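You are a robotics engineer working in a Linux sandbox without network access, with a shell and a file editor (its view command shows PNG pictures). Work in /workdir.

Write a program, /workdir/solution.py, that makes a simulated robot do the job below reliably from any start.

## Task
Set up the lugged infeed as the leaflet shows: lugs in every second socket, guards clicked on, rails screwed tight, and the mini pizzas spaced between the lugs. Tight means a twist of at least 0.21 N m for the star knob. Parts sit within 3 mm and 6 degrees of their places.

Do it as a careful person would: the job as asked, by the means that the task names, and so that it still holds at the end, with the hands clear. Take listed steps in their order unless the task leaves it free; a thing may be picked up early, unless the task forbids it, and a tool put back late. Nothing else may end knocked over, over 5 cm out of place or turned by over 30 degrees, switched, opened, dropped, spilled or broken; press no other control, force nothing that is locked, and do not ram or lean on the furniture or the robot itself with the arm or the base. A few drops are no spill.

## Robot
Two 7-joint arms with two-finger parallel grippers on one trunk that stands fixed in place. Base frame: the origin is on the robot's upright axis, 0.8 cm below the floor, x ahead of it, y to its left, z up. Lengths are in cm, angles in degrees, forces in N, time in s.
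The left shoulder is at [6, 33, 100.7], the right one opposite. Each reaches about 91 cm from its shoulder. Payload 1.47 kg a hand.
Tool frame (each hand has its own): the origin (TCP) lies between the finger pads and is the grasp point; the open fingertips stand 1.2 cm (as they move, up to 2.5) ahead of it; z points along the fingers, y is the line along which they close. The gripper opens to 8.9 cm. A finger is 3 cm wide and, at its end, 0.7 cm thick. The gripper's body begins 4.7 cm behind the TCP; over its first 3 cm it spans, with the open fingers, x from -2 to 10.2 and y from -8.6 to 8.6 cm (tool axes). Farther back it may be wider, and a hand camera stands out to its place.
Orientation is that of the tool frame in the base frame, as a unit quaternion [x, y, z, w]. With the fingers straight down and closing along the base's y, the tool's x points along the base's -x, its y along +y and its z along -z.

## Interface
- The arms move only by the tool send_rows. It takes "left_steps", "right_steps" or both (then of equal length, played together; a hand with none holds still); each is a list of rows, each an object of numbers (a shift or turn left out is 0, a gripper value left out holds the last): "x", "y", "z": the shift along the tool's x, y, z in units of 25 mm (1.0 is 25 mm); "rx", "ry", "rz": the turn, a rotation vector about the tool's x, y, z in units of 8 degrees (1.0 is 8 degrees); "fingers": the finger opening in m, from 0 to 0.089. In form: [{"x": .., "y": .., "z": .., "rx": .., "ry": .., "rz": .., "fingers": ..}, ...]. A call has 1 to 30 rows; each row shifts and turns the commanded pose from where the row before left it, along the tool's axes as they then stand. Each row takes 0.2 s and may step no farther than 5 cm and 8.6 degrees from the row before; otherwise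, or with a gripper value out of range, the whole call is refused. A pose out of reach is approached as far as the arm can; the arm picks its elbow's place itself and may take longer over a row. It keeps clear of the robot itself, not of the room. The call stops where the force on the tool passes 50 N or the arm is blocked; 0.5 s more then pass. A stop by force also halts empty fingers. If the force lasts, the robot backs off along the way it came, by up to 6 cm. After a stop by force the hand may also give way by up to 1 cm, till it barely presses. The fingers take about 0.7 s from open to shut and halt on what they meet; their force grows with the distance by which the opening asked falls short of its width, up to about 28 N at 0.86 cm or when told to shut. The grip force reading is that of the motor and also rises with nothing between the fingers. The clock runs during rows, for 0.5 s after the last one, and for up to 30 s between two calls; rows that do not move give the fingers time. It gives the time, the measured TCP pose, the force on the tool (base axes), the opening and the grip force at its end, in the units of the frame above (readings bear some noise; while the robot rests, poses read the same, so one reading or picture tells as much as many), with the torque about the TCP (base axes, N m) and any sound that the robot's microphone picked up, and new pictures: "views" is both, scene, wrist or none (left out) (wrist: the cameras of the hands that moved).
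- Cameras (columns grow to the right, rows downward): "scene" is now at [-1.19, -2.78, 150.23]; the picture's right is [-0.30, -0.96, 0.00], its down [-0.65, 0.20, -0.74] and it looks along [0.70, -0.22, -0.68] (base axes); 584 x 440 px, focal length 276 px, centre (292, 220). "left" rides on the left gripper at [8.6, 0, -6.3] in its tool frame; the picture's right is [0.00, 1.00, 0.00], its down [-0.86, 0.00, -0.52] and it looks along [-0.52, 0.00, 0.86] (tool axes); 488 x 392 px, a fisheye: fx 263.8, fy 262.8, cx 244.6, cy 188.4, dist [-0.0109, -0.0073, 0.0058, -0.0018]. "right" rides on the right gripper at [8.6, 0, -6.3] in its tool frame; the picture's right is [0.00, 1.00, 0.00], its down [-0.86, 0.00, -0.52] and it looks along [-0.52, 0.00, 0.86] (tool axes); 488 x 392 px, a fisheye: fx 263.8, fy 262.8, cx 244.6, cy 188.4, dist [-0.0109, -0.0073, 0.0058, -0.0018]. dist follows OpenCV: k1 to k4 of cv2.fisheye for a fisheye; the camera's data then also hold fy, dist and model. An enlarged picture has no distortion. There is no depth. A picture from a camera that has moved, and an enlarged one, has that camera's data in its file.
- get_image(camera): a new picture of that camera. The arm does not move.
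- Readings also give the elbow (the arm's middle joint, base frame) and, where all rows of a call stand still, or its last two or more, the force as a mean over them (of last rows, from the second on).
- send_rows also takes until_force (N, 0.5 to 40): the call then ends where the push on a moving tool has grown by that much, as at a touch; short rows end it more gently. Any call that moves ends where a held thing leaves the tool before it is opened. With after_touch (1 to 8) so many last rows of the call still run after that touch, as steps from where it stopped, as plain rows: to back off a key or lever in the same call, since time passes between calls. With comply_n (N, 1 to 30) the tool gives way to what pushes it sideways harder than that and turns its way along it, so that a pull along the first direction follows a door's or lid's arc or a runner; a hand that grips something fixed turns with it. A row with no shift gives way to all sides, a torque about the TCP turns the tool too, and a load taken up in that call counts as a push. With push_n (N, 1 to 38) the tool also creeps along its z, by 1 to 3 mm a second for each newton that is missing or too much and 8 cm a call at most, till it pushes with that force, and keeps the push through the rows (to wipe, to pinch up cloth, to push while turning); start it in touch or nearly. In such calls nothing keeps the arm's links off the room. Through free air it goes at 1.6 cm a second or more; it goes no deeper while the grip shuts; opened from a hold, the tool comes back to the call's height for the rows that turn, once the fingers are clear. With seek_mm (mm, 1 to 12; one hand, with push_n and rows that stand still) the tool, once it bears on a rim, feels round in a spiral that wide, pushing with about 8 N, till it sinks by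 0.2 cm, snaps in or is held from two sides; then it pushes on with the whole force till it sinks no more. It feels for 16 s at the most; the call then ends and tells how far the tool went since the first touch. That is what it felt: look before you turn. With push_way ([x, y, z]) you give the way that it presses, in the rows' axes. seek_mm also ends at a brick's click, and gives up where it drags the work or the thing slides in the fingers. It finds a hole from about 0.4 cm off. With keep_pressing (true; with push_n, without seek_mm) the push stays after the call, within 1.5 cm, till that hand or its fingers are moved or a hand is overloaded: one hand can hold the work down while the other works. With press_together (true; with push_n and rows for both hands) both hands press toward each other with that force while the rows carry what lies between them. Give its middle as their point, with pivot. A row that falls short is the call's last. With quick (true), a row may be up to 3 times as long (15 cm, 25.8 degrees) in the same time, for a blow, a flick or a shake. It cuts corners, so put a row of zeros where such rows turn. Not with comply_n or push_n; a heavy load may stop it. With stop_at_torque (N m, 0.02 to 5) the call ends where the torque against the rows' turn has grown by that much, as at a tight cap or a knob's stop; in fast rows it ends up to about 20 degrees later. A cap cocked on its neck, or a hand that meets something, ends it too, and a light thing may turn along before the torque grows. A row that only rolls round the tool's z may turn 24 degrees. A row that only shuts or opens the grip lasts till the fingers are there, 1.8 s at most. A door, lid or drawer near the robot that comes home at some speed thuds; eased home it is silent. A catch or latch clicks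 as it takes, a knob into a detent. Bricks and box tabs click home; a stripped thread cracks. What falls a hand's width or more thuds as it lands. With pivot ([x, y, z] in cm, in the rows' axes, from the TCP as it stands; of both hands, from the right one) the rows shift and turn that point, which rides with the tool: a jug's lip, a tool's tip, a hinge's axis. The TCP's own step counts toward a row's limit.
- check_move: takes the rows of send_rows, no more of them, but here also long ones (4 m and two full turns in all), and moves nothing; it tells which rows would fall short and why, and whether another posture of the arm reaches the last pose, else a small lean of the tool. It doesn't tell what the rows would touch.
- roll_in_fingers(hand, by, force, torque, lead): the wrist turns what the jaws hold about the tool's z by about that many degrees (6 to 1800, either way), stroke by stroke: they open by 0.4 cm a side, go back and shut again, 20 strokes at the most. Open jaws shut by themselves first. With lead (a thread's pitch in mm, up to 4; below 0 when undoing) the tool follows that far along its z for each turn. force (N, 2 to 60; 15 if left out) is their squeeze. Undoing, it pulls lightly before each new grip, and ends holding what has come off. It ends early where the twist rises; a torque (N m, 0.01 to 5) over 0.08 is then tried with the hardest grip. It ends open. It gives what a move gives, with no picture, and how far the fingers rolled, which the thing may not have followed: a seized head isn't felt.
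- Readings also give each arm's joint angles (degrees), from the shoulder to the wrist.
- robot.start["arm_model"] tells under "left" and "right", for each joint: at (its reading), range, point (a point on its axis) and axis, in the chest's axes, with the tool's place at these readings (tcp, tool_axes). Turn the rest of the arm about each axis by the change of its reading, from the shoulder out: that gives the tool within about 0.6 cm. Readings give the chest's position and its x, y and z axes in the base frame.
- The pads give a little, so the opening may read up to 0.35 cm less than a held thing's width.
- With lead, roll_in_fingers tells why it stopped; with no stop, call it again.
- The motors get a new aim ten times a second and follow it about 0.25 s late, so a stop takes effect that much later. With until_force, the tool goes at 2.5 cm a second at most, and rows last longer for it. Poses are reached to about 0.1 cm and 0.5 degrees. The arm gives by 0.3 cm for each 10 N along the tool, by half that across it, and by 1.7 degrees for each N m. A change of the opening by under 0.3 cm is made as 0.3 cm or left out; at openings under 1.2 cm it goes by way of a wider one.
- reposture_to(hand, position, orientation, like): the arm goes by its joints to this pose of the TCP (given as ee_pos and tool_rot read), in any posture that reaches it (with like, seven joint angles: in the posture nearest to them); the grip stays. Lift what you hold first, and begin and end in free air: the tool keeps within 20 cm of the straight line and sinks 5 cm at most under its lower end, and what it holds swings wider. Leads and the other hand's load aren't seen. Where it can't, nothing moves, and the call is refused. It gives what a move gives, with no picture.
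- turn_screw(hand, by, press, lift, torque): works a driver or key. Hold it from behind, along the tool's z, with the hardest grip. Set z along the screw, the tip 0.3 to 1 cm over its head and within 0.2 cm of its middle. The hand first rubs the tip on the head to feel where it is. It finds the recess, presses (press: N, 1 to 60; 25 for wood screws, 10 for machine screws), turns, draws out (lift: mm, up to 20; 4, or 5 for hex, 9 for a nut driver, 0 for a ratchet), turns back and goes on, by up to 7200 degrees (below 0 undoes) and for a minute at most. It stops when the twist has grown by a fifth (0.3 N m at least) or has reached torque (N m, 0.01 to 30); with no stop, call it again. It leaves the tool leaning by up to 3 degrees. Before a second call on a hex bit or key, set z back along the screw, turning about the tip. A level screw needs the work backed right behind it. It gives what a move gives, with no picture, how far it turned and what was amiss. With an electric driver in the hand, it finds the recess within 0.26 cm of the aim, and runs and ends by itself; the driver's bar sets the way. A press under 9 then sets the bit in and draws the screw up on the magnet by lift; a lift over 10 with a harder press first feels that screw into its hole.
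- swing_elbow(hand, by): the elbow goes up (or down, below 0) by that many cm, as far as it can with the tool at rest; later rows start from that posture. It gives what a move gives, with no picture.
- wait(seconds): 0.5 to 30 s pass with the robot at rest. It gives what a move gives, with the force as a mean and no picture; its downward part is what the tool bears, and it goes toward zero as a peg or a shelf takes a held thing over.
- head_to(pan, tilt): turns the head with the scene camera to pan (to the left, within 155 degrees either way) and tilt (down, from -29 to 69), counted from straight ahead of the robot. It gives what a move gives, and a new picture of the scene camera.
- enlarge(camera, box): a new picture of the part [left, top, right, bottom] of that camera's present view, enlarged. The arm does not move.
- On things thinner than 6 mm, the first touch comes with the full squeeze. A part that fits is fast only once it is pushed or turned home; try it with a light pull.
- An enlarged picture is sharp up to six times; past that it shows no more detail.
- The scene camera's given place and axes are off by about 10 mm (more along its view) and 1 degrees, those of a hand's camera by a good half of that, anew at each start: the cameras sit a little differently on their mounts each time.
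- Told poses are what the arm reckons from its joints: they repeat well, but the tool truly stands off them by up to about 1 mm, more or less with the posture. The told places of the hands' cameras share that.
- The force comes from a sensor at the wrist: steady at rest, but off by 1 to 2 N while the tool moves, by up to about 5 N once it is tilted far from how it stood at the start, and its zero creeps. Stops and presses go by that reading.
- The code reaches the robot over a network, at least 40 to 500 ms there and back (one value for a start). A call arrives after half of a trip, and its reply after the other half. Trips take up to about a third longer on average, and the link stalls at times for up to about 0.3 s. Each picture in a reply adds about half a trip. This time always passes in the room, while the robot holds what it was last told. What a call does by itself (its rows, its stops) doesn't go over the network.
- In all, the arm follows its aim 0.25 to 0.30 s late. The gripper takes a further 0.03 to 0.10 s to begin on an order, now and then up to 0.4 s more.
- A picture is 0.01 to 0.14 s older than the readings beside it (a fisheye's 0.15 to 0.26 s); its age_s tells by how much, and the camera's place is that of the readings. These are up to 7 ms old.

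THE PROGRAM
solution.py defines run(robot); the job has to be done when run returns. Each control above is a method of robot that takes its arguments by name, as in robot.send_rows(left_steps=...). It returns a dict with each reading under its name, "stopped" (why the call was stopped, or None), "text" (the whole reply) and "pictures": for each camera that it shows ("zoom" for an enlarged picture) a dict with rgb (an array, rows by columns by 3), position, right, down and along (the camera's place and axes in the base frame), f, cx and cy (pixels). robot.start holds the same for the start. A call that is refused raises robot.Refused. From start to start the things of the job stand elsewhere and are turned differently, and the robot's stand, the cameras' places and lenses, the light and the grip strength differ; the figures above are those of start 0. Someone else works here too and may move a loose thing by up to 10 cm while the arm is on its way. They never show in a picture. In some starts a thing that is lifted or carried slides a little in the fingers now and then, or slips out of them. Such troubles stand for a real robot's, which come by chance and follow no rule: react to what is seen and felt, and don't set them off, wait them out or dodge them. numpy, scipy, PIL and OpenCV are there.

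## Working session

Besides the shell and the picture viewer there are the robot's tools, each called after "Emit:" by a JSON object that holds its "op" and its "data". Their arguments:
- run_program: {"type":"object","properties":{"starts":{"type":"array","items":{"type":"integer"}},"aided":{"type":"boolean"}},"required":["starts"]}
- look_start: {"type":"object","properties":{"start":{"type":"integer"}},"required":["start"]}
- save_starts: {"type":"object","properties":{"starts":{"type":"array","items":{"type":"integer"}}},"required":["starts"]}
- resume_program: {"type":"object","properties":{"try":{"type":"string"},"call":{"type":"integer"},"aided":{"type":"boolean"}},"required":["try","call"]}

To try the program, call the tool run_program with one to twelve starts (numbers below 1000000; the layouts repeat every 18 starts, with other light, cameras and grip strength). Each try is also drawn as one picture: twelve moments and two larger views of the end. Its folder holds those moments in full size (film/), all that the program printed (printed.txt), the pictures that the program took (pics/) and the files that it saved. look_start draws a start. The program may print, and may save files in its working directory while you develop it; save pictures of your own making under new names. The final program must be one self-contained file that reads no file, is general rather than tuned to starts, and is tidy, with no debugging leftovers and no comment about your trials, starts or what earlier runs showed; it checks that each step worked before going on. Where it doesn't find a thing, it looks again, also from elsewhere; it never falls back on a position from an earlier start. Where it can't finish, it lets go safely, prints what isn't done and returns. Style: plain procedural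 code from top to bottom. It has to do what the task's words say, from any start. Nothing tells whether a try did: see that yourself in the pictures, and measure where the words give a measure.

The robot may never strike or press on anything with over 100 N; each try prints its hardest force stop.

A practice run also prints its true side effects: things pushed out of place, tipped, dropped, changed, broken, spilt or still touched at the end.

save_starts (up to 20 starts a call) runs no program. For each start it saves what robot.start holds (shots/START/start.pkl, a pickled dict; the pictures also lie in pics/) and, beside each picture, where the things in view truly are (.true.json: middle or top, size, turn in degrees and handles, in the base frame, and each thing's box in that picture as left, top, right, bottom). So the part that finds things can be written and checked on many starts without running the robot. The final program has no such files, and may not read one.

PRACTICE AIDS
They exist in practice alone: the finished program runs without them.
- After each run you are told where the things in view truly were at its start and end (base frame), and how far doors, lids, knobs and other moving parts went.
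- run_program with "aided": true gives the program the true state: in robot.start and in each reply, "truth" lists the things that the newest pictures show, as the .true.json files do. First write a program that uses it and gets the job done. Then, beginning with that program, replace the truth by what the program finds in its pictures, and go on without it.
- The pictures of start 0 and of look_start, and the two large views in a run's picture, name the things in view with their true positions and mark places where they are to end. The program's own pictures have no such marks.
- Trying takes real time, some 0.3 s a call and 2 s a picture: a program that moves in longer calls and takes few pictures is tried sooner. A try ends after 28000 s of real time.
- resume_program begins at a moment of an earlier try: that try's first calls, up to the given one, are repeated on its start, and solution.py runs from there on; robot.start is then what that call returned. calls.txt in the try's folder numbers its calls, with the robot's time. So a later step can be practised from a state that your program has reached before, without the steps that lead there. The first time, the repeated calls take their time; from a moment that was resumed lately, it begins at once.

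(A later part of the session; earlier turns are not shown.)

Emit:
{"op": "run_program", "data": {"starts": [61,62,63,64,65,66,67,69,70,71], "aided": true}}

```text
start 61: the program ran to its end; ended at 2036 s after 1329 calls; force stops 0; side effects: none; picture: runs/034_start61/film.png
truly, at the start (base frame, cm): pusher lug middle [59.2, 31.6, 77.0], turned -93.0 degrees; pusher lug middle [58.9, 26.6, 77.0], turned -93.0 degrees; pusher lug middle [63.7, 31.4, 77.0], turned -93.0 degrees; pusher lug middle [63.4, 26.4, 77.0], turned -93.0 degrees; pusher lug middle [68.2, 31.2, 77.0], turned -93.0 degrees; pusher lug middle [67.9, 26.2, 77.0], turned -93.0 degrees; guide rail middle [83.8, 17.0, 74.8], turned -100.0 degrees; guide rail middle [79.6, -34.5, 74.8], turned -87.0 degrees; pepperoni mini pizza middle [51.6, -50.8, 75.7], turned -86.0 degrees; spinach mini pizza middle [68.1, -57.7, 75.7], turned -36.0 degrees; pepperoni mini pizza middle [52.1, -58.8, 75.7], turned 14.0 degrees; spinach mini pizza middle [59.6, -50.3, 75.7], turned 64.0 degrees; pepperoni mini pizza middle [67.6, -49.7, 75.7], turned 114.0 degrees; sprocket guard middle [51.3, 8.2, 75.1], turned -98.0 degrees; sprocket guard middle [51.8, -26.7, 75.1], turned -102.0 degrees; star knob middle [54.7, 1.1, 75.4], turned 167.0 degrees
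truly, at the end (base frame, cm): pusher lug middle [66.9, 14.3, 79.7], turned -93.0 degrees; pusher lug middle [65.5, -15.7, 79.7], turned -93.0 degrees; pusher lug middle [66.4, 4.3, 79.7], turned -93.0 degrees; pusher lug middle [65.0, -25.7, 79.7], turned -93.0 degrees; pusher lug middle [66.0, -5.7, 79.7], turned -93.0 degrees; pusher lug middle [64.6, -35.7, 79.7], turned -93.0 degrees; guide rail middle [60.1, -10.4, 79.8], turned -93.0 degrees; guide rail middle [71.3, -11.0, 79.8], turned 87.0 degrees; pepperoni mini pizza middle [66.8, 9.3, 79.9], turned -71.0 degrees; spinach mini pizza middle [65.3, -20.7, 79.9], turned -7.0 degrees; pepperoni mini pizza middle [65.7, -10.7, 79.9], turned 44.0 degrees; spinach mini pizza middle [66.3, -0.7, 79.9], turned 78.0 degrees; pepperoni mini pizza middle [64.8, -30.7, 79.9], turned 128.0 degrees; sprocket guard middle [67.1, 18.1, 80.1], turned -93.0 degrees; sprocket guard middle [64.4, -39.6, 80.1], turned -93.0 degrees; star knob middle [72.9, 4.0, 80.9], turned 163.0 degrees
1324 The infeed is set up.

start 62: the program ran to its end; ended at 2242 s after 1359 calls; force stops 0; side effects: none; picture: runs/034_start62/film.png
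truly, at the start (base frame, cm): pusher lug middle [58.6, 39.3, 77.9], turned -91.0 degrees; pusher lug middle [58.6, 34.3, 77.9], turned -91.0 degrees; pusher lug middle [63.1, 39.2, 77.9], turned -91.0 degrees; pusher lug middle [63.1, 34.2, 77.9], turned -91.0 degrees; pusher lug middle [67.6, 39.2, 77.9], turned -91.0 degrees; pusher lug middle [67.6, 34.2, 77.9], turned -91.0 degrees; guide rail middle [82.4, 26.2, 75.7], turned -89.0 degrees; guide rail middle [85.7, -20.4, 75.7], turned -93.0 degrees; pepperoni mini pizza middle [51.8, -43.9, 76.6], turned 160.0 degrees; spinach mini pizza middle [68.8, -52.4, 76.6], turned -151.0 degrees; pepperoni mini pizza middle [53.6, -52.5, 76.6], turned 12.0 degrees; spinach mini pizza middle [61.3, -44.1, 76.6], turned 62.0 degrees; pepperoni mini pizza middle [69.3, -43.8, 76.6], turned 112.0 degrees; sprocket guard middle [54.9, 15.8, 76.0], turned 72.0 degrees; sprocket guard middle [53.3, -20.7, 76.0], turned -85.0 degrees; star knob middle [55.2, -11.7, 76.3], turned 173.0 degrees
truly, at the end (base frame, cm): pusher lug middle [67.0, 22.2, 80.6], turned -91.0 degrees; pusher lug middle [66.7, -7.8, 80.6], turned -90.0 degrees; pusher lug middle [66.9, 12.2, 80.6], turned -91.0 degrees; pusher lug middle [66.6, -17.8, 80.6], turned -90.0 degrees; pusher lug middle [66.8, 2.2, 80.6], turned -90.0 degrees; pusher lug middle [66.5, -27.8, 80.6], turned -90.0 degrees; guide rail middle [61.1, -2.8, 80.7], turned -90.0 degrees; guide rail middle [72.3, -2.9, 80.7], turned 90.0 degrees; pepperoni mini pizza middle [66.8, -2.8, 80.8], turned 175.0 degrees; spinach mini pizza middle [66.6, -12.8, 80.8], turned -136.0 degrees; pepperoni mini pizza middle [66.5, -22.8, 80.8], turned 28.0 degrees; spinach mini pizza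 middle [66.9, 7.2, 80.8], turned 78.0 degrees; pepperoni mini pizza middle [67.0, 17.2, 80.8], turned -172.0 degrees; sprocket guard middle [67.0, 26.1, 81.0], turned -91.0 degrees; sprocket guard middle [66.4, -31.7, 81.0], turned -91.0 degrees; star knob middle [73.1, -17.9, 81.8], turned -169.0 degrees
1354 The infeed is set up.

start 63: the program ran to its end; ended at 1959 s after 1231 calls; force stops 0; side effects: none; picture: runs/034_start63/film.png
truly, at the start (base frame, cm): pusher lug middle [63.2, 35.2, 76.8], turned -95.0 degrees; pusher lug middle [62.8, 30.2, 76.8], turned -95.0 degrees; pusher lug middle [67.7, 34.8, 76.8], turned -95.0 degrees; pusher lug middle [67.2, 29.9, 76.8], turned -95.0 degrees; pusher lug middle [72.1, 34.5, 76.8], turned -95.0 degrees; pusher lug middle [71.7, 29.5, 76.8], turned -95.0 degrees; guide rail middle [85.2, 14.2, 74.6], turned -102.0 degrees; guide rail middle [82.0, -37.1, 74.6], turned -98.0 degrees; pepperoni mini pizza middle [54.0, -48.6, 75.5], turned -104.0 degrees; spinach mini pizza middle [67.6, -60.1, 75.5], turned -54.0 degrees; pepperoni mini pizza middle [52.1, -56.3, 75.5], turned -4.0 degrees; spinach mini pizza middle [61.7, -50.5, 75.5], turned 46.0 degrees; pepperoni mini pizza middle [69.5, -52.4, 75.5], turned 96.0 degrees; sprocket guard middle [54.8, 13.3, 74.9], turned -85.0 degrees; sprocket guard middle [52.5, -26.6, 74.9], turned -14.0 degrees; star knob middle [57.0, 34.5, 75.2], turned -152.0 degrees
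truly, at the end (base frame, cm): pusher lug middle [70.2, 17.6, 79.5], turned -95.0 degrees; pusher lug middle [67.7, -12.4, 79.5], turned -95.0 degrees; pusher lug middle [69.4, 7.6, 79.5], turned -95.0 degrees; pusher lug middle [66.9, -22.3, 79.5], turned -94.0 degrees; pusher lug middle [68.6, -2.4, 79.5], turned -95.0 degrees; pusher lug middle [66.0, -32.3, 79.5], turned -95.0 degrees; guide rail middle [62.5, -6.8, 79.6], turned -95.0 degrees; guide rail middle [73.7, -7.8, 79.6], turned 85.0 degrees; pepperoni mini pizza middle [69.9, 12.7, 79.7], turned -28.0 degrees; spinach mini pizza middle [67.4, -17.3, 79.7], turned -38.0 degrees; pepperoni mini pizza middle [66.6, -27.3, 79.7], turned 10.0 degrees; spinach mini pizza middle [69.1, 2.7, 79.7], turned 61.0 degrees; pepperoni mini pizza middle [68.3, -7.3, 79.7], turned 112.0 degrees; sprocket guard middle [70.5, 21.5, 79.9], turned -95.0 degrees; sprocket guard middle [65.7, -36.1, 79.9], turned 85.0 degrees; star knob middle [62.9, 8.2, 80.7], turned -123.0 degrees
1226 The infeed is set up.

start 64: the program ran to its end; ended at 2155 s after 1188 calls; force stops 0; side effects: none; picture: runs/034_start64/film.png
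truly, at the start (base frame, cm): pusher lug middle [60.9, 43.8, 76.2], turned -92.0 degrees; pusher lug middle [60.7, 38.8, 76.2], turned -92.0 degrees; pusher lug middle [65.4, 43.6, 76.2], turned -92.0 degrees; pusher lug middle [65.2, 38.6, 76.2], turned -92.0 degrees; pusher lug middle [69.9, 43.5, 76.2], turned -92.0 degrees; pusher lug middle [69.7, 38.5, 76.2], turned -92.0 degrees; guide rail middle [87.1, 26.4, 74.1], turned -93.0 degrees; guide rail middle [85.7, -26.0, 74.1], turned -96.0 degrees; pepperoni mini pizza middle [54.6, -37.2, 75.0], turned -101.0 degrees; spinach mini pizza middle [73.2, -46.9, 75.0], turned -40.0 degrees; pepperoni mini pizza middle [55.3, -47.4, 75.0], turned 166.0 degrees; spinach mini pizza middle [65.2, -38.9, 75.0], turned 60.0 degrees; pepperoni mini pizza middle [73.2, -38.9, 75.0], turned 110.0 degrees; sprocket guard middle [54.1, 19.4, 74.3], turned -111.0 degrees; sprocket guard middle [51.9, -15.5, 74.3], turned -86.0 degrees; star knob middle [56.3, -8.7, 74.6], turned -67.0 degrees
truly, at the end (base frame, cm): pusher lug middle [68.8, 26.5, 78.9], turned -92.0 degrees; pusher lug middle [67.7, -3.5, 78.9], turned -92.0 degrees; pusher lug middle [68.4, 16.5, 78.9], turned -92.0 degrees; pusher lug middle [67.3, -13.5, 78.9], turned -92.0 degrees; pusher lug middle [68.0, 6.5, 78.9], turned -92.0 degrees; pusher lug middle [67.0, -23.5, 78.9], turned -92.0 degrees; guide rail middle [73.5, 1.4, 79.1], turned 88.0 degrees; guide rail middle [62.3, 1.8, 79.1], turned -92.0 degrees; pepperoni mini pizza middle [68.7, 21.4, 79.2], turned -27.0 degrees; spinach mini pizza middle [67.5, -8.5, 79.2], turned -25.0 degrees; pepperoni mini pizza middle [67.3, -18.5, 79.2], turned -179.0 degrees; spinach mini pizza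 middle [68.2, 11.5, 79.2], turned 135.0 degrees; pepperoni mini pizza middle [67.9, 1.4, 79.2], turned 110.0 degrees; sprocket guard middle [68.9, 30.4, 79.3], turned 88.0 degrees; sprocket guard middle [66.9, -27.4, 79.3], turned -92.0 degrees; star knob middle [73.8, -13.7, 80.1], turned 9.0 degrees
1183 The infeed is set up.

start 65: the program ran to its end; ended at 2848 s after 1491 calls; force stops 0; side effects: none; picture: runs/034_start65/film.png
truly, at the start (base frame, cm): pusher lug middle [61.3, 27.1, 77.4], turned -94.0 degrees; pusher lug middle [60.9, 22.1, 77.4], turned -94.0 degrees; pusher lug middle [65.8, 26.8, 77.4], turned -94.0 degrees; pusher lug middle [65.4, 21.8, 77.4], turned -94.0 degrees; pusher lug middle [70.3, 26.4, 77.4], turned -94.0 degrees; pusher lug middle [69.9, 21.5, 77.4], turned -94.0 degrees; guide rail middle [86.1, 6.6, 75.2], turned -97.0 degrees; guide rail middle [81.2, -38.9, 75.2], turned -89.0 degrees; pepperoni mini pizza middle [51.4, -54.9, 76.1], turned -89.0 degrees; spinach mini pizza middle [67.6, -62.6, 76.1], turned -39.0 degrees; pepperoni mini pizza middle [51.6, -62.9, 76.1], turned 11.0 degrees; spinach mini pizza middle [59.4, -54.8, 76.1], turned 61.0 degrees; pepperoni mini pizza middle [67.4, -54.6, 76.1], turned 111.0 degrees; sprocket guard middle [54.0, 3.1, 75.5], turned -89.0 degrees; sprocket guard middle [52.9, -26.7, 75.5], turned 40.0 degrees; star knob middle [54.3, 21.7, 75.8], turned 55.0 degrees
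truly, at the end (base frame, cm): pusher lug middle [68.5, 9.5, 80.1], turned -94.0 degrees; pusher lug middle [64.6, -40.3, 80.1], turned -94.0 degrees; pusher lug middle [67.7, -0.4, 80.1], turned -94.0 degrees; pusher lug middle [66.2, -20.4, 80.1], turned -94.0 degrees; pusher lug middle [67.0, -10.4, 80.1], turned -94.0 degrees; pusher lug middle [65.4, -30.4, 80.1], turned -94.0 degrees; guide rail middle [61.0, -14.9, 80.2], turned -95.0 degrees; guide rail middle [72.2, -15.8, 80.2], turned 86.0 degrees; pepperoni mini pizza middle [66.6, -15.5, 80.3], turned -74.0 degrees; spinach mini pizza middle [65.9, -25.4, 80.3], turned -23.0 degrees; pepperoni mini pizza middle [65.1, -35.4, 80.3], turned 41.0 degrees; spinach mini pizza middle [67.4, -5.5, 80.3], turned 75.0 degrees; pepperoni mini pizza middle [68.2, 4.6, 80.3], turned 126.0 degrees; sprocket guard middle [68.8, 13.4, 80.5], turned -94.0 degrees; sprocket guard middle [64.4, -44.2, 80.5], turned -94.0 degrees; star knob middle [61.2, 0.1, 81.3], turned 110.0 degrees
146 Trying again, since the arm did not get there.
1486 The infeed is set up.

start 66: the program ran to its end; ended at 876 s after 443 calls; force stops 0; side effects: none; picture: runs/034_start66/film.png
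truly, at the start (base frame, cm): pusher lug middle [57.1, 30.2, 77.0], turned -89.0 degrees; pusher lug middle [57.1, 25.2, 77.0], turned -89.0 degrees; pusher lug middle [61.6, 30.3, 77.0], turned -89.0 degrees; pusher lug middle [61.6, 25.3, 77.0], turned -89.0 degrees; pusher lug middle [66.1, 30.4, 77.0], turned -89.0 degrees; pusher lug middle [66.1, 25.4, 77.0], turned -89.0 degrees; guide rail middle [82.1, 10.4, 74.8], turned -97.0 degrees; guide rail middle [82.2, -37.3, 74.8], turned -80.0 degrees; pepperoni mini pizza middle [53.4, -49.6, 75.7], turned -91.0 degrees; spinach mini pizza middle [69.2, -58.0, 75.7], turned -41.0 degrees; pepperoni mini pizza middle [53.2, -57.6, 75.7], turned 9.0 degrees; spinach mini pizza middle [61.4, -49.8, 75.7], turned 59.0 degrees; pepperoni mini pizza middle [69.4, -50.0, 75.7], turned 109.0 degrees; sprocket guard middle [53.8, 4.6, 75.1], turned -68.0 degrees; sprocket guard middle [54.3, -27.9, 75.1], turned -88.0 degrees; star knob middle [50.8, 24.9, 75.4], turned 6.0 degrees
truly, at the end (base frame, cm): pusher lug middle [66.0, 3.3, 79.7], turned -89.0 degrees; pusher lug middle [66.3, -16.6, 79.7], turned -89.0 degrees; pusher lug middle [67.2, 21.3, 74.6], turned -4.0 degrees; pusher lug middle [66.4, -26.7, 79.7], turned -89.0 degrees; pusher lug middle [66.1, -6.6, 79.7], turned -89.0 degrees; pusher lug middle [66.5, -36.6, 79.7], turned -89.0 degrees; guide rail middle [82.1, 10.4, 74.8], turned -97.0 degrees; guide rail middle [82.2, -37.3, 74.8], turned -80.0 degrees; pepperoni mini pizza middle [53.4, -49.6, 75.7], turned -91.0 degrees; spinach mini pizza middle [69.2, -58.0, 75.7], turned -41.0 degrees; pepperoni mini pizza middle [53.2, -57.6, 75.7], turned 9.0 degrees; spinach mini pizza middle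 [61.4, -49.8, 75.7], turned 59.0 degrees; pepperoni mini pizza middle [69.4, -50.0, 75.7], turned 109.0 degrees; sprocket guard middle [53.8, 4.6, 75.1], turned -68.0 degrees; sprocket guard middle [54.3, -27.9, 75.1], turned -88.0 degrees; star knob middle [50.8, 24.9, 75.4], turned 6.0 degrees
231 Trying again, since the part is not in the fingers.
271 Trying again, since the part is not in the fingers.
294 Trying again, since the part is not in the fingers.
317 Trying again, since the part is not in the fingers.
339 Trying again, since the fingers met something.
384 Trying again, since the part is not in the fingers.
438 Stopped, since a lug could not be fitted. Not done: lugs, guards, rails, star knobs, pizzas.

start 67: the program ran to its end; ended at 2265 s after 1400 calls; force stops 0; side effects: none; picture: runs/034_start67/film.png
truly, at the start (base frame, cm): pusher lug middle [66.1, 36.9, 76.5], turned -95.0 degrees; pusher lug middle [65.7, 31.9, 76.5], turned -95.0 degrees; pusher lug middle [70.6, 36.5, 76.5], turned -95.0 degrees; pusher lug middle [70.2, 31.6, 76.5], turned -95.0 degrees; pusher lug middle [75.1, 36.2, 76.5], turned -95.0 degrees; pusher lug middle [74.7, 31.2, 76.5], turned -95.0 degrees; guide rail middle [89.1, 19.7, 74.4], turned 89.0 degrees; guide rail middle [85.8, -34.7, 74.4], turned -91.0 degrees; pepperoni mini pizza middle [55.5, -49.1, 75.3], turned -84.0 degrees; spinach mini pizza middle [72.3, -55.3, 75.3], turned -34.0 degrees; pepperoni mini pizza middle [56.4, -57.0, 75.3], turned 16.0 degrees; spinach mini pizza middle [63.5, -48.2, 75.3], turned 66.0 degrees; pepperoni mini pizza middle [71.4, -47.3, 75.3], turned 116.0 degrees; sprocket guard middle [61.1, 9.1, 74.6], turned -100.0 degrees; sprocket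 guard middle [56.2, -19.1, 74.6], turned 86.0 degrees; star knob middle [58.8, 24.7, 75.0], turned -161.0 degrees
truly, at the end (base frame, cm): pusher lug middle [73.3, 19.3, 79.2], turned -95.0 degrees; pusher lug middle [70.9, -10.6, 79.2], turned -95.0 degrees; pusher lug middle [72.4, 9.3, 79.2], turned -95.0 degrees; pusher lug middle [70.0, -20.6, 79.2], turned -94.0 degrees; pusher lug middle [71.7, -0.7, 79.2], turned -95.0 degrees; pusher lug middle [69.3, -30.5, 79.2], turned -94.0 degrees; guide rail middle [65.6, -5.2, 79.4], turned -95.0 degrees; guide rail middle [76.9, -6.2, 79.4], turned 86.0 degrees; pepperoni mini pizza middle [71.3, -5.7, 79.5], turned -69.0 degrees; spinach mini pizza middle [70.6, -15.6, 79.5], turned -18.0 degrees; pepperoni mini pizza middle [69.7, -25.6, 79.5], turned 29.0 degrees; spinach mini pizza middle [72.2, 4.3, 79.5], turned 81.0 degrees; pepperoni mini pizza middle [72.8, 14.3, 79.5], turned -170.0 degrees; sprocket guard middle [73.6, 23.2, 79.6], turned 85.0 degrees; sprocket guard middle [68.9, -34.5, 79.6], turned 85.0 degrees; star knob middle [66.0, 9.8, 80.5], turned -122.0 degrees
1395 The infeed is set up.

start 69: the program ran to its end; ended at 1986 s after 1164 calls; force stops 0; side effects: none; picture: runs/034_start69/film.png
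truly, at the start (base frame, cm): pusher lug middle [59.6, 28.8, 76.1], turned -94.0 degrees; pusher lug middle [59.3, 23.8, 76.1], turned -94.0 degrees; pusher lug middle [64.1, 28.4, 76.1], turned -94.0 degrees; pusher lug middle [63.8, 23.4, 76.1], turned -94.0 degrees; pusher lug middle [68.6, 28.1, 76.1], turned -94.0 degrees; pusher lug middle [68.2, 23.1, 76.1], turned -94.0 degrees; guide rail middle [82.6, 10.8, 74.0], turned -86.0 degrees; guide rail middle [82.5, -38.1, 74.0], turned -94.0 degrees; pepperoni mini pizza middle [49.3, -54.8, 74.9], turned -95.0 degrees; spinach mini pizza middle [64.6, -64.1, 74.9], turned -45.0 degrees; pepperoni mini pizza middle [48.6, -62.7, 74.9], turned 5.0 degrees; spinach mini pizza middle [57.3, -55.4, 74.9], turned 55.0 degrees; pepperoni mini pizza middle [65.2, -56.1, 74.9], turned 105.0 degrees; sprocket guard middle [51.7, 3.0, 74.2], turned -65.0 degrees; sprocket guard middle [49.9, -31.1, 74.2], turned -100.0 degrees; star knob middle [49.2, -3.6, 74.6], turned -76.0 degrees
truly, at the end (base frame, cm): pusher lug middle [66.9, 11.2, 78.8], turned -94.0 degrees; pusher lug middle [64.7, -18.7, 78.8], turned -94.0 degrees; pusher lug middle [66.2, 1.2, 78.8], turned -94.0 degrees; pusher lug middle [64.0, -28.7, 78.8], turned -94.0 degrees; pusher lug middle [65.4, -8.8, 78.8], turned -94.0 degrees; pusher lug middle [63.2, -38.7, 78.8], turned -94.0 degrees; guide rail middle [59.4, -13.4, 79.0], turned -94.0 degrees; guide rail middle [70.6, -14.2, 79.0], turned 86.0 degrees; pepperoni mini pizza middle [65.1, -13.9, 79.1], turned -81.0 degrees; spinach mini pizza middle [64.3, -23.7, 79.1], turned -16.0 degrees; pepperoni mini pizza middle [63.6, -33.7, 79.1], turned 34.0 degrees; spinach mini pizza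 middle [65.8, -3.8, 79.1], turned 71.0 degrees; pepperoni mini pizza middle [66.5, 6.2, 79.1], turned 119.0 degrees; sprocket guard middle [67.2, 15.1, 79.2], turned -94.0 degrees; sprocket guard middle [62.9, -42.6, 79.2], turned 86.0 degrees; star knob middle [59.7, 1.7, 80.1], turned -2.0 degrees
1159 The infeed is set up.

start 70: the program ran to its end; ended at 2402 s after 1566 calls; force stops 0; side effects: none; picture: runs/034_start70/film.png
truly, at the start (base frame, cm): pusher lug middle [58.0, 42.4, 77.7], turned -89.0 degrees; pusher lug middle [58.1, 37.4, 77.7], turned -89.0 degrees; pusher lug middle [62.5, 42.5, 77.7], turned -89.0 degrees; pusher lug middle [62.6, 37.5, 77.7], turned -89.0 degrees; pusher lug middle [66.9, 42.6, 77.7], turned -89.0 degrees; pusher lug middle [67.1, 37.6, 77.7], turned -89.0 degrees; guide rail middle [82.4, 27.9, 75.6], turned -94.0 degrees; guide rail middle [83.6, -22.4, 75.6], turned -91.0 degrees; pepperoni mini pizza middle [57.9, -38.0, 76.5], turned -99.0 degrees; spinach mini pizza middle [72.6, -48.3, 76.5], turned -49.0 degrees; pepperoni mini pizza middle [56.7, -45.9, 76.5], turned 1.0 degrees; spinach mini pizza middle [65.8, -39.2, 76.5], turned 51.0 degrees; pepperoni mini pizza middle [73.7, -40.3, 76.5], turned 101.0 degrees; sprocket guard middle [54.4, 21.6, 75.8], turned -109.0 degrees; sprocket guard middle [54.4, -17.3, 75.8], turned 92.0 degrees; star knob middle [51.1, 42.2, 76.2], turned 78.0 degrees
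truly, at the end (base frame, cm): pusher lug middle [66.8, 25.6, 80.4], turned -89.0 degrees; pusher lug middle [67.5, -4.5, 80.4], turned -89.0 degrees; pusher lug middle [67.1, 15.5, 80.4], turned -89.0 degrees; pusher lug middle [67.7, -14.4, 80.4], turned -89.0 degrees; pusher lug middle [67.3, 5.5, 80.4], turned -89.0 degrees; pusher lug middle [67.9, -24.4, 80.4], turned -89.0 degrees; guide rail middle [73.0, 0.7, 80.6], turned 91.0 degrees; guide rail middle [61.8, 0.5, 80.6], turned -89.0 degrees; pepperoni mini pizza middle [67.0, 20.5, 80.7], turned -40.0 degrees; spinach mini pizza middle [67.6, -9.4, 80.7], turned -33.0 degrees; pepperoni mini pizza middle [67.7, -19.4, 80.7], turned 16.0 degrees; spinach mini pizza middle [67.2, 10.7, 80.7], turned 52.0 degrees; pepperoni mini pizza middle [67.4, 0.5, 80.7], turned 102.0 degrees; sprocket guard middle [66.7, 29.4, 80.9], turned -89.0 degrees; sprocket guard middle [68.0, -28.3, 80.9], turned 91.0 degrees; star knob middle [60.5, 15.4, 81.7], turned 123.0 degrees
283 Trying again, since the part is not in the fingers.
308 Trying again, since the part is not in the fingers.
1394 Trying again, since the part is not in the fingers.
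1561 The infeed is set up.

start 71: the program ran to its end; ended at 2195 s after 1317 calls; force stops 0; side effects: none; picture: runs/034_start71/film.png
truly, at the start (base frame, cm): pusher lug middle [72.7, -4.7, 76.0], turned -132.0 degrees; pusher lug middle [69.3, -8.4, 76.0], turned -132.0 degrees; pusher lug middle [76.0, -7.7, 76.0], turned -132.0 degrees; pusher lug middle [72.6, -11.4, 76.0], turned -132.0 degrees; pusher lug middle [79.3, -10.7, 76.0], turned -132.0 degrees; pusher lug middle [76.0, -14.4, 76.0], turned -132.0 degrees; guide rail middle [78.4, -32.7, 73.8], turned -128.0 degrees; guide rail middle [50.8, -69.8, 73.8], turned -130.0 degrees; pepperoni mini pizza middle [13.6, -63.6, 74.7], turned -169.0 degrees; spinach mini pizza middle [21.2, -82.6, 74.7], turned -85.0 degrees; pepperoni mini pizza middle [9.8, -71.4, 74.7], turned -35.0 degrees; spinach mini pizza middle [21.1, -71.3, 74.7], turned 15.0 degrees; pepperoni mini pizza middle [26.8, -76.9, 74.7], turned 65.0 degrees; sprocket guard middle [48.3, -23.1, 74.1], turned -167.0 degrees; sprocket guard middle [24.2, -47.2, 74.1], turned -132.0 degrees; star knob middle [32.7, -43.7, 74.4], turned -134.0 degrees
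truly, at the end (base frame, cm): pusher lug middle [67.6, -23.0, 78.7], turned -132.0 degrees; pusher lug middle [47.4, -45.2, 78.7], turned -132.0 degrees; pusher lug middle [60.9, -30.4, 78.7], turned -132.0 degrees; pusher lug middle [40.7, -52.6, 78.7], turned -132.0 degrees; pusher lug middle [54.1, -37.8, 78.7], turned -132.0 degrees; pusher lug middle [33.9, -60.0, 78.7], turned -132.0 degrees; guide rail middle [46.5, -37.8, 78.8], turned -133.0 degrees; guide rail middle [54.8, -45.3, 78.8], turned 48.0 degrees; pepperoni mini pizza middle [50.7, -41.5, 78.9], turned -140.0 degrees; spinach mini pizza middle [44.1, -48.9, 78.9], turned -54.0 degrees; pepperoni mini pizza middle [37.3, -56.3, 78.9], turned 11.0 degrees; spinach mini pizza middle [57.5, -34.1, 78.9], turned 45.0 degrees; pepperoni mini pizza middle [64.2, -26.7, 78.9], turned 82.0 degrees; sprocket guard middle [70.2, -20.1, 79.1], turned -132.0 degrees; sprocket guard middle [31.3, -62.9, 79.1], turned 48.0 degrees; star knob middle [45.5, -57.0, 79.9], turned -62.0 degrees
75 Trying again, since the part is not in the fingers.
353 Trying again, since the part is not in the fingers.
410 Trying again, since the part is not in the fingers.
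511 Trying again, since the part is not in the fingers.
731 Trying again, since the knob is not where it was.
1312 The infeed is set up.
```

```bash
cd /workdir; grep "verdict" runs/034*/log.txt | sed -E 's/runs.034_//; s/.log.txt:.*verdict//'
```

```text
start61 lugx6 0.04/0 guardx2 0.08/0 railx2 0.08/0 knobx1 0.08/0 pizzax5 0.16/0
start62 lugx6 0.00/0 guardx2 0.06/0 railx2 0.10/0 knobx1 0.06/0 pizzax5 0.08/0
start63 lugx6 0.06/0 guardx2 0.09/0 railx2 0.13/0 knobx1 0.08/0 pizzax5 0.19/0
start64 lugx6 0.05/0 guardx2 0.08/0 railx2 0.12/0 knobx1 0.08/0 pizzax5 0.16/0
start65 lugx6 0.06/0 guardx2 0.08/0 railx2 0.09/0 knobx1 0.04/0 pizzax5 0.13/0
start66 lugx6 9.54/90 guardx2 18.32/0 railx2 28.21/0 knobx1 23.93/0 pizzax5 29.46/0
start67 lugx6 0.07/0 guardx2 0.08/0 railx2 0.14/0 knobx1 0.14/0 pizzax5 0.14/0
start69 lugx6 0.05/0 guardx2 0.05/0 railx2 0.11/0 knobx1 0.13/0 pizzax5 0.16/0
start70 lugx6 0.07/0 guardx2 0.12/0 railx2 0.08/0 knobx1 0.12/0 pizzax5 0.16/0
start71 lugx6 0.04/0 guardx2 0.04/0 railx2 0.16/0 knobx1 0.02/0 pizzax5 0.09/0
```

```bash
cd /workdir && wc -l src/*.py && dev/L 034_start66 200 440 | head -150
```

```text
  341 src/a_base.py
  158 src/b_views.py
  147 src/c_bed.py
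  359 src/d_parts.py
  209 src/e_plan.py
  317 src/f_handle.py
  255 src/g_rails.py
   96 src/x_run.py
 1882 total
 200 324 carried (4.98,-0.05,2.71 y-0.2 t0.2)
 203 331 lower left (65.85,-16.65,82.91 y0.8 t150.0) 10 -> 0.04 at(5.01,-0.55,4.10 y89.9 t150.1) F[-2.28 -5.37 5.6 ] T[-0.11 0.02 0.06] w1.0 g27.9 J[ 34 61 20 56 -50 50 70]
 205 334 let_go left 2.30 -> None at(4.93,-2.40,7.04 y89.9 t150.1) F[ 0. 0.2 -0.8] T[ 0.06 -0.04 0.05] w2.28 g0.1 J[ 34 55 20 63 -49 51 71]
 206 334 inspect . left lug(5.00,0.00,-1.40 y-0.2 t0.0) -> None 
 206 334 q 1.0
 206 334 now lug(5.05,-0.05,-1.40 y-0.1 t0.0)
 206 334 true [4.96 0. 0.85] 0.1 0
 206 334 fit -> lug(5.00,0.00,-1.40 y0.0 t0.0) 
 206 334 > fit . lug (-5.00,0.00,-1.40 y0.0 t0.0) 
 206 334 route . lug(-41.97,0.51,-4.10 y-179.3 t0.0) (-5.00,0.00,-1.40 y0.0 t0.0) 0 -> leg[left c5 grasp(0.00,0.07,5.18 y-90.0 t176.0) end(-5.00,0.00,-1.40 y180.0 t0.0) True 0] 
 206 334 > pick . left lug(-41.97,0.51,-4.10 y-179.3 t0.0) grasp(0.00,0.07,5.18 y-90.0 t176.0) 
 210 339 inspect . left lug(-41.97,0.51,-4.10 y-179.3 t0.0) -> None 
 210 339 q 1.0
 210 339 now lug(-41.94,0.47,-4.10 y-179.8 t0.0)
 210 339 true [-42.03 0.51 -1.85] 0.1 0
 212 343 close_on left 1.00 0 -> None at(-41.93,0.41,1.08 y90.3 t176.0) F[-0.1 0.1 0. ] T[-0.03 -0.02 0.01] w1.0 g27.2 J[ 2 34 0 100 -1 42 4]
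 212 343 pick -> (-0.30,0.00,5.18 y-90.0 t176.0) 
 212 343 > put . left lug(-41.94,0.47,-4.10 y-179.8 t0.0) (-0.30,0.00,5.18 y-90.0 t176.0) leg[left c5 grasp(0.00,0.07,5.18 y-90.0 t176.0) end(-5.00,0.00,-1.40 y180.0 t0.0) True 0] 
 216 352 carried (-4.97,0.01,2.75 y179.7 t0.0)
 219 359 lower left (66.08,-6.63,82.63 y0.9 t176.0) 10 -> 0.03 at(-4.98,-0.11,3.81 y89.8 t176.2) F[-1.46 -4.28 3.1 ] T[-0.13 0. 0.05] w1.0 g27.6 J[32 61 4 48 -6 68 37]
 221 362 let_go left 2.30 -> None at(-5.02,-0.32,7.61 y89.8 t176.1) F[-0.1 0.1 -0.1] T[-0.02 -0.02 0. ] w2.28 g0.0 J[33 58 4 46 -6 72 37]
 222 362 inspect . left lug(-5.00,0.00,-1.40 y179.8 t0.0) -> None 
 222 362 q 1.0
 222 362 now lug(-5.00,0.01,-1.40 y-179.9 t0.0)
 222 362 true [-5.04 -0.05 0.85] 0.1 0
 222 362 fit -> lug(-5.00,0.00,-1.40 y0.0 t0.0) 
 222 362 > fit . lug (-15.00,0.00,-1.40 y0.0 t0.0) 
 222 362 route . lug(-41.96,-3.99,-4.10 y0.7 t0.0) (-15.00,0.00,-1.40 y0.0 t0.0) 0 -> leg[left c1 grasp(0.00,0.00,5.09 y90.0 t180.0) end(-15.00,0.00,-1.40 y0.0 t0.0) True 0] 
 222 362 > pick . left lug(-41.96,-3.99,-4.10 y0.7 t0.0) grasp(0.00,0.00,5.09 y90.0 t180.0) 
 226 368 inspect . left lug(-41.96,-3.99,-4.10 y0.7 t0.0) -> None 
 226 368 q 0.93
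 226 368 now lug(-41.97,-4.00,-4.10 y0.5 t0.0)
 226 368 true [-42. -3.99 -1.85] 0.1 0
 228 372 close_on left 1.00 0 -> None at(-41.97,-3.93,1.06 y90.6 t179.9) F[-0.3 0.1 0.2] T[-0.01 -0.05 0.01] w1.0 g28.3 J[ 3 29 0 107 0 44 4]
 228 372 pick -> (-0.06,0.00,5.16 y90.0 t179.9) 
 228 372 > put . left lug(-41.97,-4.00,-4.10 y0.5 t0.0) (-0.06,0.00,5.16 y90.0 t179.9) leg[left c1 grasp(0.00,0.00,5.09 y90.0 t180.0) end(-15.00,0.00,-1.40 y0.0 t0.0) True 0] 
 230 377 STOP stopped in row 12 (left hand): the held thing left the tool; the commanded pose is now the measured one
 231 378 PRINT Trying again, since the part is not in the fingers.
 233 380 let_go left 2.30 -> None at(-27.96,-1.87,12.26 y90.2 t179.9) F[-0.2 0. -0.1] T[-0. -0.03 0. ] w2.28 g0.1 J[14 28 3 88 -2 64 18]
 237 384 look_down . -27.94 -1.85 -> (.,(66.22,-11.64,78.85 y-89.1 t0.0)) 
 237 384 note_parts . . (66.22,-11.64,78.85 y-89.1 t0.0) -> None 
 247 399 best_posture list3 (66.22,-11.64,78.85 y-89.1 t0.0) lug#0(-33.34,6.75,-4.70 y80.0 t0.0)?0.98 -> (0.97,(-33.23,6.64,-4.70 y79.8 t0.0),lug#0) 
 247 399 examine . lug#0(-33.34,6.75,-4.70 y80.0 t0.0)?0.98 0.66 -> None 
 247 399 now lug#0(-33.23,6.64,-4.70 y79.8 t0.0)
 247 399 true [-33.48 5.68 -4.19] 79.2 90
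 247 399 route . lug#0(-33.23,6.64,-4.70 y79.8 t0.0) (-15.00,0.00,-1.40 y0.0 t0.0) 1 -> leg[right cinf grasp(0.00,0.00,2.73 y0.0 t180.0) end(-21.00,-5.30,0.30 y0.0 t0.0) False ] 
 247 399 route . lug(-41.96,-8.44,-4.10 y-178.9 t0.0) (-15.00,0.00,-1.40 y0.0 t0.0) 1 -> leg[left c1 grasp(0.00,0.00,5.09 y-90.0 t180.0) end(-15.00,0.00,-1.40 y180.0 t0.0) True 0] 
 247 399 > pick . left lug(-41.96,-8.44,-4.10 y-178.9 t0.0) grasp(0.00,0.00,5.09 y-90.0 t180.0) 
 252 422 inspect . left lug(-41.96,-8.44,-4.10 y-178.9 t0.0) -> None 
 252 422 q 1.0
 252 422 now lug(-41.97,-8.52,-4.10 y-179.6 t0.0)
 252 422 true [-41.97 -8.5 -1.85] 0.1 0
 254 426 close_on left 1.00 0 -> None at(-41.98,-8.58,0.98 y90.5 t180.0) F[-0.1 0.2 0.4] T[-0.03 -0.02 0. ] w1.0 g28.3 J[ 3 22 0 119 0 40 5]
 254 426 pick -> (0.06,0.00,5.08 y-90.0 t180.0) 
 254 426 > put . left lug(-41.97,-8.52,-4.10 y-179.6 t0.0) (0.06,0.00,5.08 y-90.0 t180.0) leg[left c1 grasp(0.00,0.00,5.09 y-90.0 t180.0) end(-15.00,0.00,-1.40 y180.0 t0.0) True 0] 
 257 433 carried (-15.01,-0.05,2.85 y-179.8 t0.0)
 260 440 lower left (65.94,3.36,82.53 y0.9 t180.0) 10 -> 0.01 at(-14.95,-0.07,3.69 y90.2 t180.0) F[-1.85 -3.17 5.8 ] T[-0.06 0.01 -0.03] w1.0 g28.1 J[23 48 5 70 -4 62 30]
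 262 443 let_go left 2.30 -> None at(-14.97,-0.07,7.39 y90.2 t180.0) F[-0.1 0. -0.4] T[-0.01 -0.02 0.01] w2.28 g0.2 J[23 46 5 67 -4 67 29]
 263 443 inspect . left lug(-15.00,0.00,-1.40 y-179.8 t0.0) -> None 
 263 443 q 1.0
 263 443 now lug(-14.91,-0.08,-1.40 y-179.5 t0.0)
 263 443 true [-14.94 0. 0.85] 0.1 0
 263 443 fit -> lug(-15.00,0.00,-1.40 y0.0 t0.0) 
 263 443 > fit . lug (-25.00,0.00,-1.40 y0.0 t0.0) 
 263 443 route . lug#0(-33.23,6.64,-4.70 y79.8 t0.0) (-25.00,0.00,-1.40 y0.0 t0.0) 0 -> leg[right cinf grasp(0.00,0.00,2.73 y0.0 t180.0) end(-21.00,-5.30,0.30 y0.0 t0.0) False ] 
 263 443 route . lug#0(-33.23,6.64,-4.70 y79.8 t0.0) (-25.00,0.00,-1.40 y0.0 t0.0) 0 -> leg[right cinf grasp(0.00,0.00,2.73 y0.0 t180.0) end(-21.00,-5.30,0.30 y0.0 t0.0) False ] 
 263 443 > free . lug#0(-33.23,6.64,-4.70 y79.8 t0.0) 
 263 443 any_grasp . lug#0(-33.23,6.64,-4.70 y79.8 t0.0) -> any[left c-30 grasp(-0.11,0.20,3.09 y98.1 t172.0) w4.5] 
 263 443 > dislodge . left lug#0(-33.23,6.64,-4.70 y79.8 t0.0) grasp(-0.11,0.20,3.09 y98.1 t172.0) 
 263 443 > pick . left lug#0(-33.23,6.64,-4.70 y79.8 t0.0) grasp(-0.11,0.20,3.09 y98.1 t172.0) 
 268 453 inspect . left lug#0(-33.23,6.64,-4.70 y79.8 t0.0) -> None 
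 268 453 q 0.97
 268 453 now lug#0(-33.58,6.64,-4.70 y80.7 t0.0)
 268 453 true [-33.45 5.68 -4.25] 79.1 90
 271 458 PRINT Trying again, since the part is not in the fingers.
 273 460 let_go left 2.30 -> None at(-33.67,7.03,2.23 y178.6 t171.9) F[-0.2 0. 0.2] T[-0.01 -0.02 -0.01] w2.28 g0.0 J[11 63 -2 44 1 81 99]
 277 465 look_down . -33.54 6.72 -> (.,(66.22,-11.64,78.85 y-89.1 t0.0)) 
 277 465 note_parts . . (66.22,-11.64,78.85 y-89.1 t0.0) -> None 
 286 478 best_posture list3 (66.22,-11.64,78.85 y-89.1 t0.0) lug#0(-33.30,5.34,-4.70 y85.3 t0.0)?0.79 -> (0.92,(-33.25,5.27,-4.70 y87.4 t0.0),lug#0) 
 286 478 examine . lug#0(-33.30,5.34,-4.70 y85.3 t0.0)?0.79 0.66 -> None 
 286 478 now lug#0(-33.25,5.27,-4.70 y87.4 t0.0)
 286 478 true [-33.4 4.28 -4.19] 87.2 90
 286 478 route . lug#0(-33.25,5.27,-4.70 y87.4 t0.0) (-25.00,0.00,-1.40 y0.0 t0.0) 0 -> leg[right cinf grasp(0.00,0.00,2.73 y0.0 t180.0) end(-21.00,-5.30,0.30 y0.0 t0.0) False ] 
 286 478 route . lug#0(-33.25,5.27,-4.70 y87.4 t0.0) (-25.00,0.00,-1.40 y0.0 t0.0) 0 -> leg[right cinf grasp(0.00,0.00,2.73 y0.0 t180.0) end(-21.00,-5.30,0.30 y0.0 t0.0) False ] 
 286 478 > free . lug#0(-33.25,5.27,-4.70 y87.4 t0.0) 
 286 478 any_grasp . lug#0(-33.25,5.27,-4.70 y87.4 t0.0) -> any[left c8 grasp(0.66,0.59,3.13 y74.8 t169.3) w3.7] 
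 286 478 > dislodge . left lug#0(-33.25,5.27,-4.70 y87.4 t0.0) grasp(0.66,0.59,3.13 y74.8 t169.3) 
 286 478 > pick . left lug#0(-33.25,5.27,-4.70 y87.4 t0.0) grasp(0.66,0.59,3.13 y74.8 t169.3) 
 291 506 inspect . left lug#0(-33.25,5.27,-4.70 y87.4 t0.0) -> None 
 291 506 q 0.92
 291 506 now lug#0(-33.27,5.33,-4.70 y88.1 t0.0)
 291 506 true [-33.38 4.28 -4.25] 87.1 90
 294 511 PRINT Trying again, since the part is not in the fingers.
 296 514 let_go left 2.30 -> None at(-33.86,6.71,2.35 y162.9 t169.3) F[-0.3 0.1 0.3] T[-0.02 -0.03 -0.01] w2.28 g0.0 J[ 8 68 0 34 2 88 82]
 300 520 look_down . -33.22 5.43 -> (.,(66.22,-11.64,78.85 y-89.1 t0.0)) 
 300 520 note_parts . . (66.22,-11.64,78.85 y-89.1 t0.0) -> None 
 309 532 best_posture list3 (66.22,-11.64,78.85 y-89.1 t0.0) lug#0(-33.39,4.67,-4.70 y83.3 t0.0)?0.80 -> (0.88,(-33.31,4.58,-4.70 y82.3 t0.0),lug#0) 
 309 532 examine . lug#0(-33.39,4.67,-4.70 y83.3 t0.0)?0.80 0.66 -> None 
 309 532 now lug#0(-33.31,4.58,-4.70 y82.3 t0.0)
 309 532 true [-33.51 3.58 -4.19] 82.2 90
 309 532 route . lug#0(-33.31,4.58,-4.70 y82.3 t0.0) (-25.00,0.00,-1.40 y0.0 t0.0) 0 -> leg[right cinf grasp(0.00,0.00,2.73 y0.0 t180.0) end(-21.00,-5.30,0.30 y0.0 t0.0) False ] 
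 309 532 route . lug#0(-33.31,4.58,-4.70 y82.3 t0.0) (-25.00,0.00,-1.40 y0.0 t0.0) 0 -> leg[right cinf grasp(0.00,0.00,2.73 y0.0 t180.0) end(-21.00,-5.30,0.30 y0.0 t0.0) False ] 
 309 532 > free . lug#0(-33.31,4.58,-4.70 y82.3 t0.0) 
 309 532 any_grasp . lug#0(-33.31,4.58,-4.70 y82.3 t0.0) -> any[left c-7 grasp(0.76,1.29,3.02 y-2.1 t161.4) w2.7] 
 309 532 > dislodge . left lug#0(-33.31,4.58,-4.70 y82.3 t0.0) grasp(0.76,1.29,3.02 y-2.1 t161.4) 
 309 532 > pick . left lug#0(-33.31,4.58,-4.70 y82.3 t0.0) grasp(0.76,1.29,3.02 y-2.1 t161.4) 
 314 561 inspect . left lug#0(-33.31,4.58,-4.70 y82.3 t0.0) -> None 
 314 561 q 0.86
 314 561 now lug#0(-33.37,4.61,-4.70 y83.2 t0.0)
 314 561 true [-33.49 3.58 -4.25] 82.1 90
 317 566 PRINT Trying again, since the part is not in the fingers.
 319 568 let_go left 2.30 -> None at(-35.79,5.71,2.06 y81.2 t161.5) F[-0.3 0. 0. ] T[-0.03 -0.03 -0.02] w2.28 g0.1 J[ -4 50 10 71 12 62 -12]
 323 573 look_down . -33.48 4.72 -> (.,(66.22,-11.64,78.85 y-89.1 t0.0)) 
 323 573 note_parts . . (66.22,-11.64,78.85 y-89.1 t0.0) -> None 
 332 585 best_posture list3 (66.22,-11.64,78.85 y-89.1 t0.0) lug#0(-32.98,4.81,-4.70 y82.9 t0.0)?0.70 -> (0.90,(-32.96,4.68,-4.70 y81.6 t0.0),lug#0) 
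 332 585 examine . lug#0(-32.98,4.81,-4.70 y82.9 t0.0)?0.70 0.66 -> None 
 332 585 now lug#0(-32.96,4.68,-4.70 y81.6 t0.0)
 332 585 true [-33.21 3.68 -4.19] 81.2 90
 332 585 route . lug#0(-32.96,4.68,-4.70 y81.6 t0.0) (-25.00,0.00,-1.40 y0.0 t0.0) 0 -> leg[right cinf grasp(0.00,0.00,2.73 y0.0 t180.0) end(-21.00,-5.30,0.30 y0.0 t0.0) False ] 
 332 585 route . lug#0(-32.96,4.68,-4.70 y81.6 t0.0) (-25.00,0.00,-1.40 y0.0 t0.0) 0 -> leg[right cinf grasp(0.00,0.00,2.73 y0.0 t180.0) end(-21.00,-5.30,0.30 y0.0 t0.0) False ] 
 332 585 > free . lug#0(-32.96,4.68,-4.70 y81.6 t0.0) 
 332 585 any_grasp . lug#0(-32.96,4.68,-4.70 y81.6 t0.0) -> any[left c12 grasp(-0.83,0.77,3.16 y105.6 t148.1) w5.6] 
 332 585 > dislodge . left lug#0(-32.96,4.68,-4.70 y81.6 t0.0) grasp(-0.83,0.77,3.16 y105.6 t148.1) 
 332 585 > pick . left lug#0(-32.96,4.68,-4.70 y81.6 t0.0) grasp(-0.83,0.77,3.16 y105.6 t148.1) 
 337 614 inspect . left lug#0(-32.96,4.68,-4.70 y81.6 t0.0) -> None 
 337 614 q 0.67
 337 614 now lug#0(-33.11,4.75,-4.70 y82.2 t0.0)
 337 614 true [-33.18 3.67 -4.25] 81.1 90
 339 618 PRINT Trying again, since the fingers met something.
 341 620 let_go left 6.80 -> None at(-36.83,4.14,3.03 y-172.2 t148.2) F[-0.4 -0.09 -0.2 ] T[-0. -0.07 -0.01] w6.8 g0.1 J[-14 46 16 80 24 59 82]
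 345 625 look_down . -33.11 4.75 -> (.,(66.22,-11.64,78.85 y-89.1 t0.0)) 
 345 625 note_parts . . (66.22,-11.64,78.85 y-89.1 t0.0) -> None 
 354 638 best_posture list3 (66.22,-11.64,78.85 y-89.1 t0.0) lug#0(-32.99,4.79,-4.70 y82.7 t0.0)?0.70 -> (0.89,(-32.95,4.68,-4.70 y81.8 t0.0),lug#0) 
 354 638 examine . lug#0(-32.99,4.79,-4.70 y82.7 t0.0)?0.70 0.66 -> None 
 354 638 now lug#0(-32.95,4.68,-4.70 y81.8 t0.0)
 354 638 true [-33.21 3.68 -4.19] 81.2 90
 354 638 route . lug#0(-32.95,4.68,-4.70 y81.8 t0.0) (-25.00,0.00,-1.40 y0.0 t0.0) 0 -> leg[right cinf grasp(0.00,0.00,2.73 y0.0 t180.0) end(-21.00,-5.30,0.30 y0.0 t0.0) False ] 
 354 638 route . lug#0(-32.95,4.68,-4.70 y81.8 t0.0) (-25.00,0.00,-1.40 y0.0 t0.0) 0 -> leg[right cinf grasp(0.00,0.00,2.73 y0.0 t180.0) end(-21.00,-5.30,0.30 y0.0 t0.0) False ] 
 354 638 > free . lug#0(-32.95,4.68,-4.70 y81.8 t0.0) 
 354 638 any_grasp . lug#0(-32.95,4.68,-4.70 y81.8 t0.0) -> . 
 357 664 look_down . -32.95 4.68 -> (.,(66.22,-11.64,78.85 y-89.1 t0.0)) 
 357 664 note_parts . . (66.22,-11.64,78.85 y-89.1 t0.0) -> None 
 366 676 best_posture list3 (66.22,-11.64,78.85 y-89.1 t0.0) lug#0(-32.99,4.78,-4.70 y83.2 t0.0)?0.79 -> (0.90,(-32.96,4.67,-4.70 y81.6 t0.0),lug#0) 
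 366 676 examine . lug#0(-32.99,4.78,-4.70 y83.2 t0.0)?0.79 0.66 -> None 
 366 676 now lug#0(-32.96,4.67,-4.70 y81.6 t0.0)
 366 676 true [-33.21 3.68 -4.19] 81.2 90
 366 676 route . lug#0(-32.96,4.67,-4.70 y81.6 t0.0) (-25.00,0.00,-1.40 y0.0 t0.0) 0 -> leg[right cinf grasp(0.00,0.00,2.73 y0.0 t180.0) end(-21.00,-5.30,0.30 y0.0 t0.0) False ] 
 366 676 route . lug#0(-32.96,4.67,-4.70 y81.6 t0.0) (-25.00,0.00,-1.40 y0.0 t0.0) 0 -> leg[right cinf grasp(0.00,0.00,2.73 y0.0 t180.0) end(-21.00,-5.30,0.30 y0.0 t0.0) False ] 
 366 676 > free . lug#0(-32.96,4.67,-4.70 y81.6 t0.0) 
 366 676 any_grasp . lug#0(-32.96,4.67,-4.70 y81.6 t0.0) -> any[left c1 grasp(-0.35,-0.14,3.24 y-80.2 t173.1) w4.9] 
```

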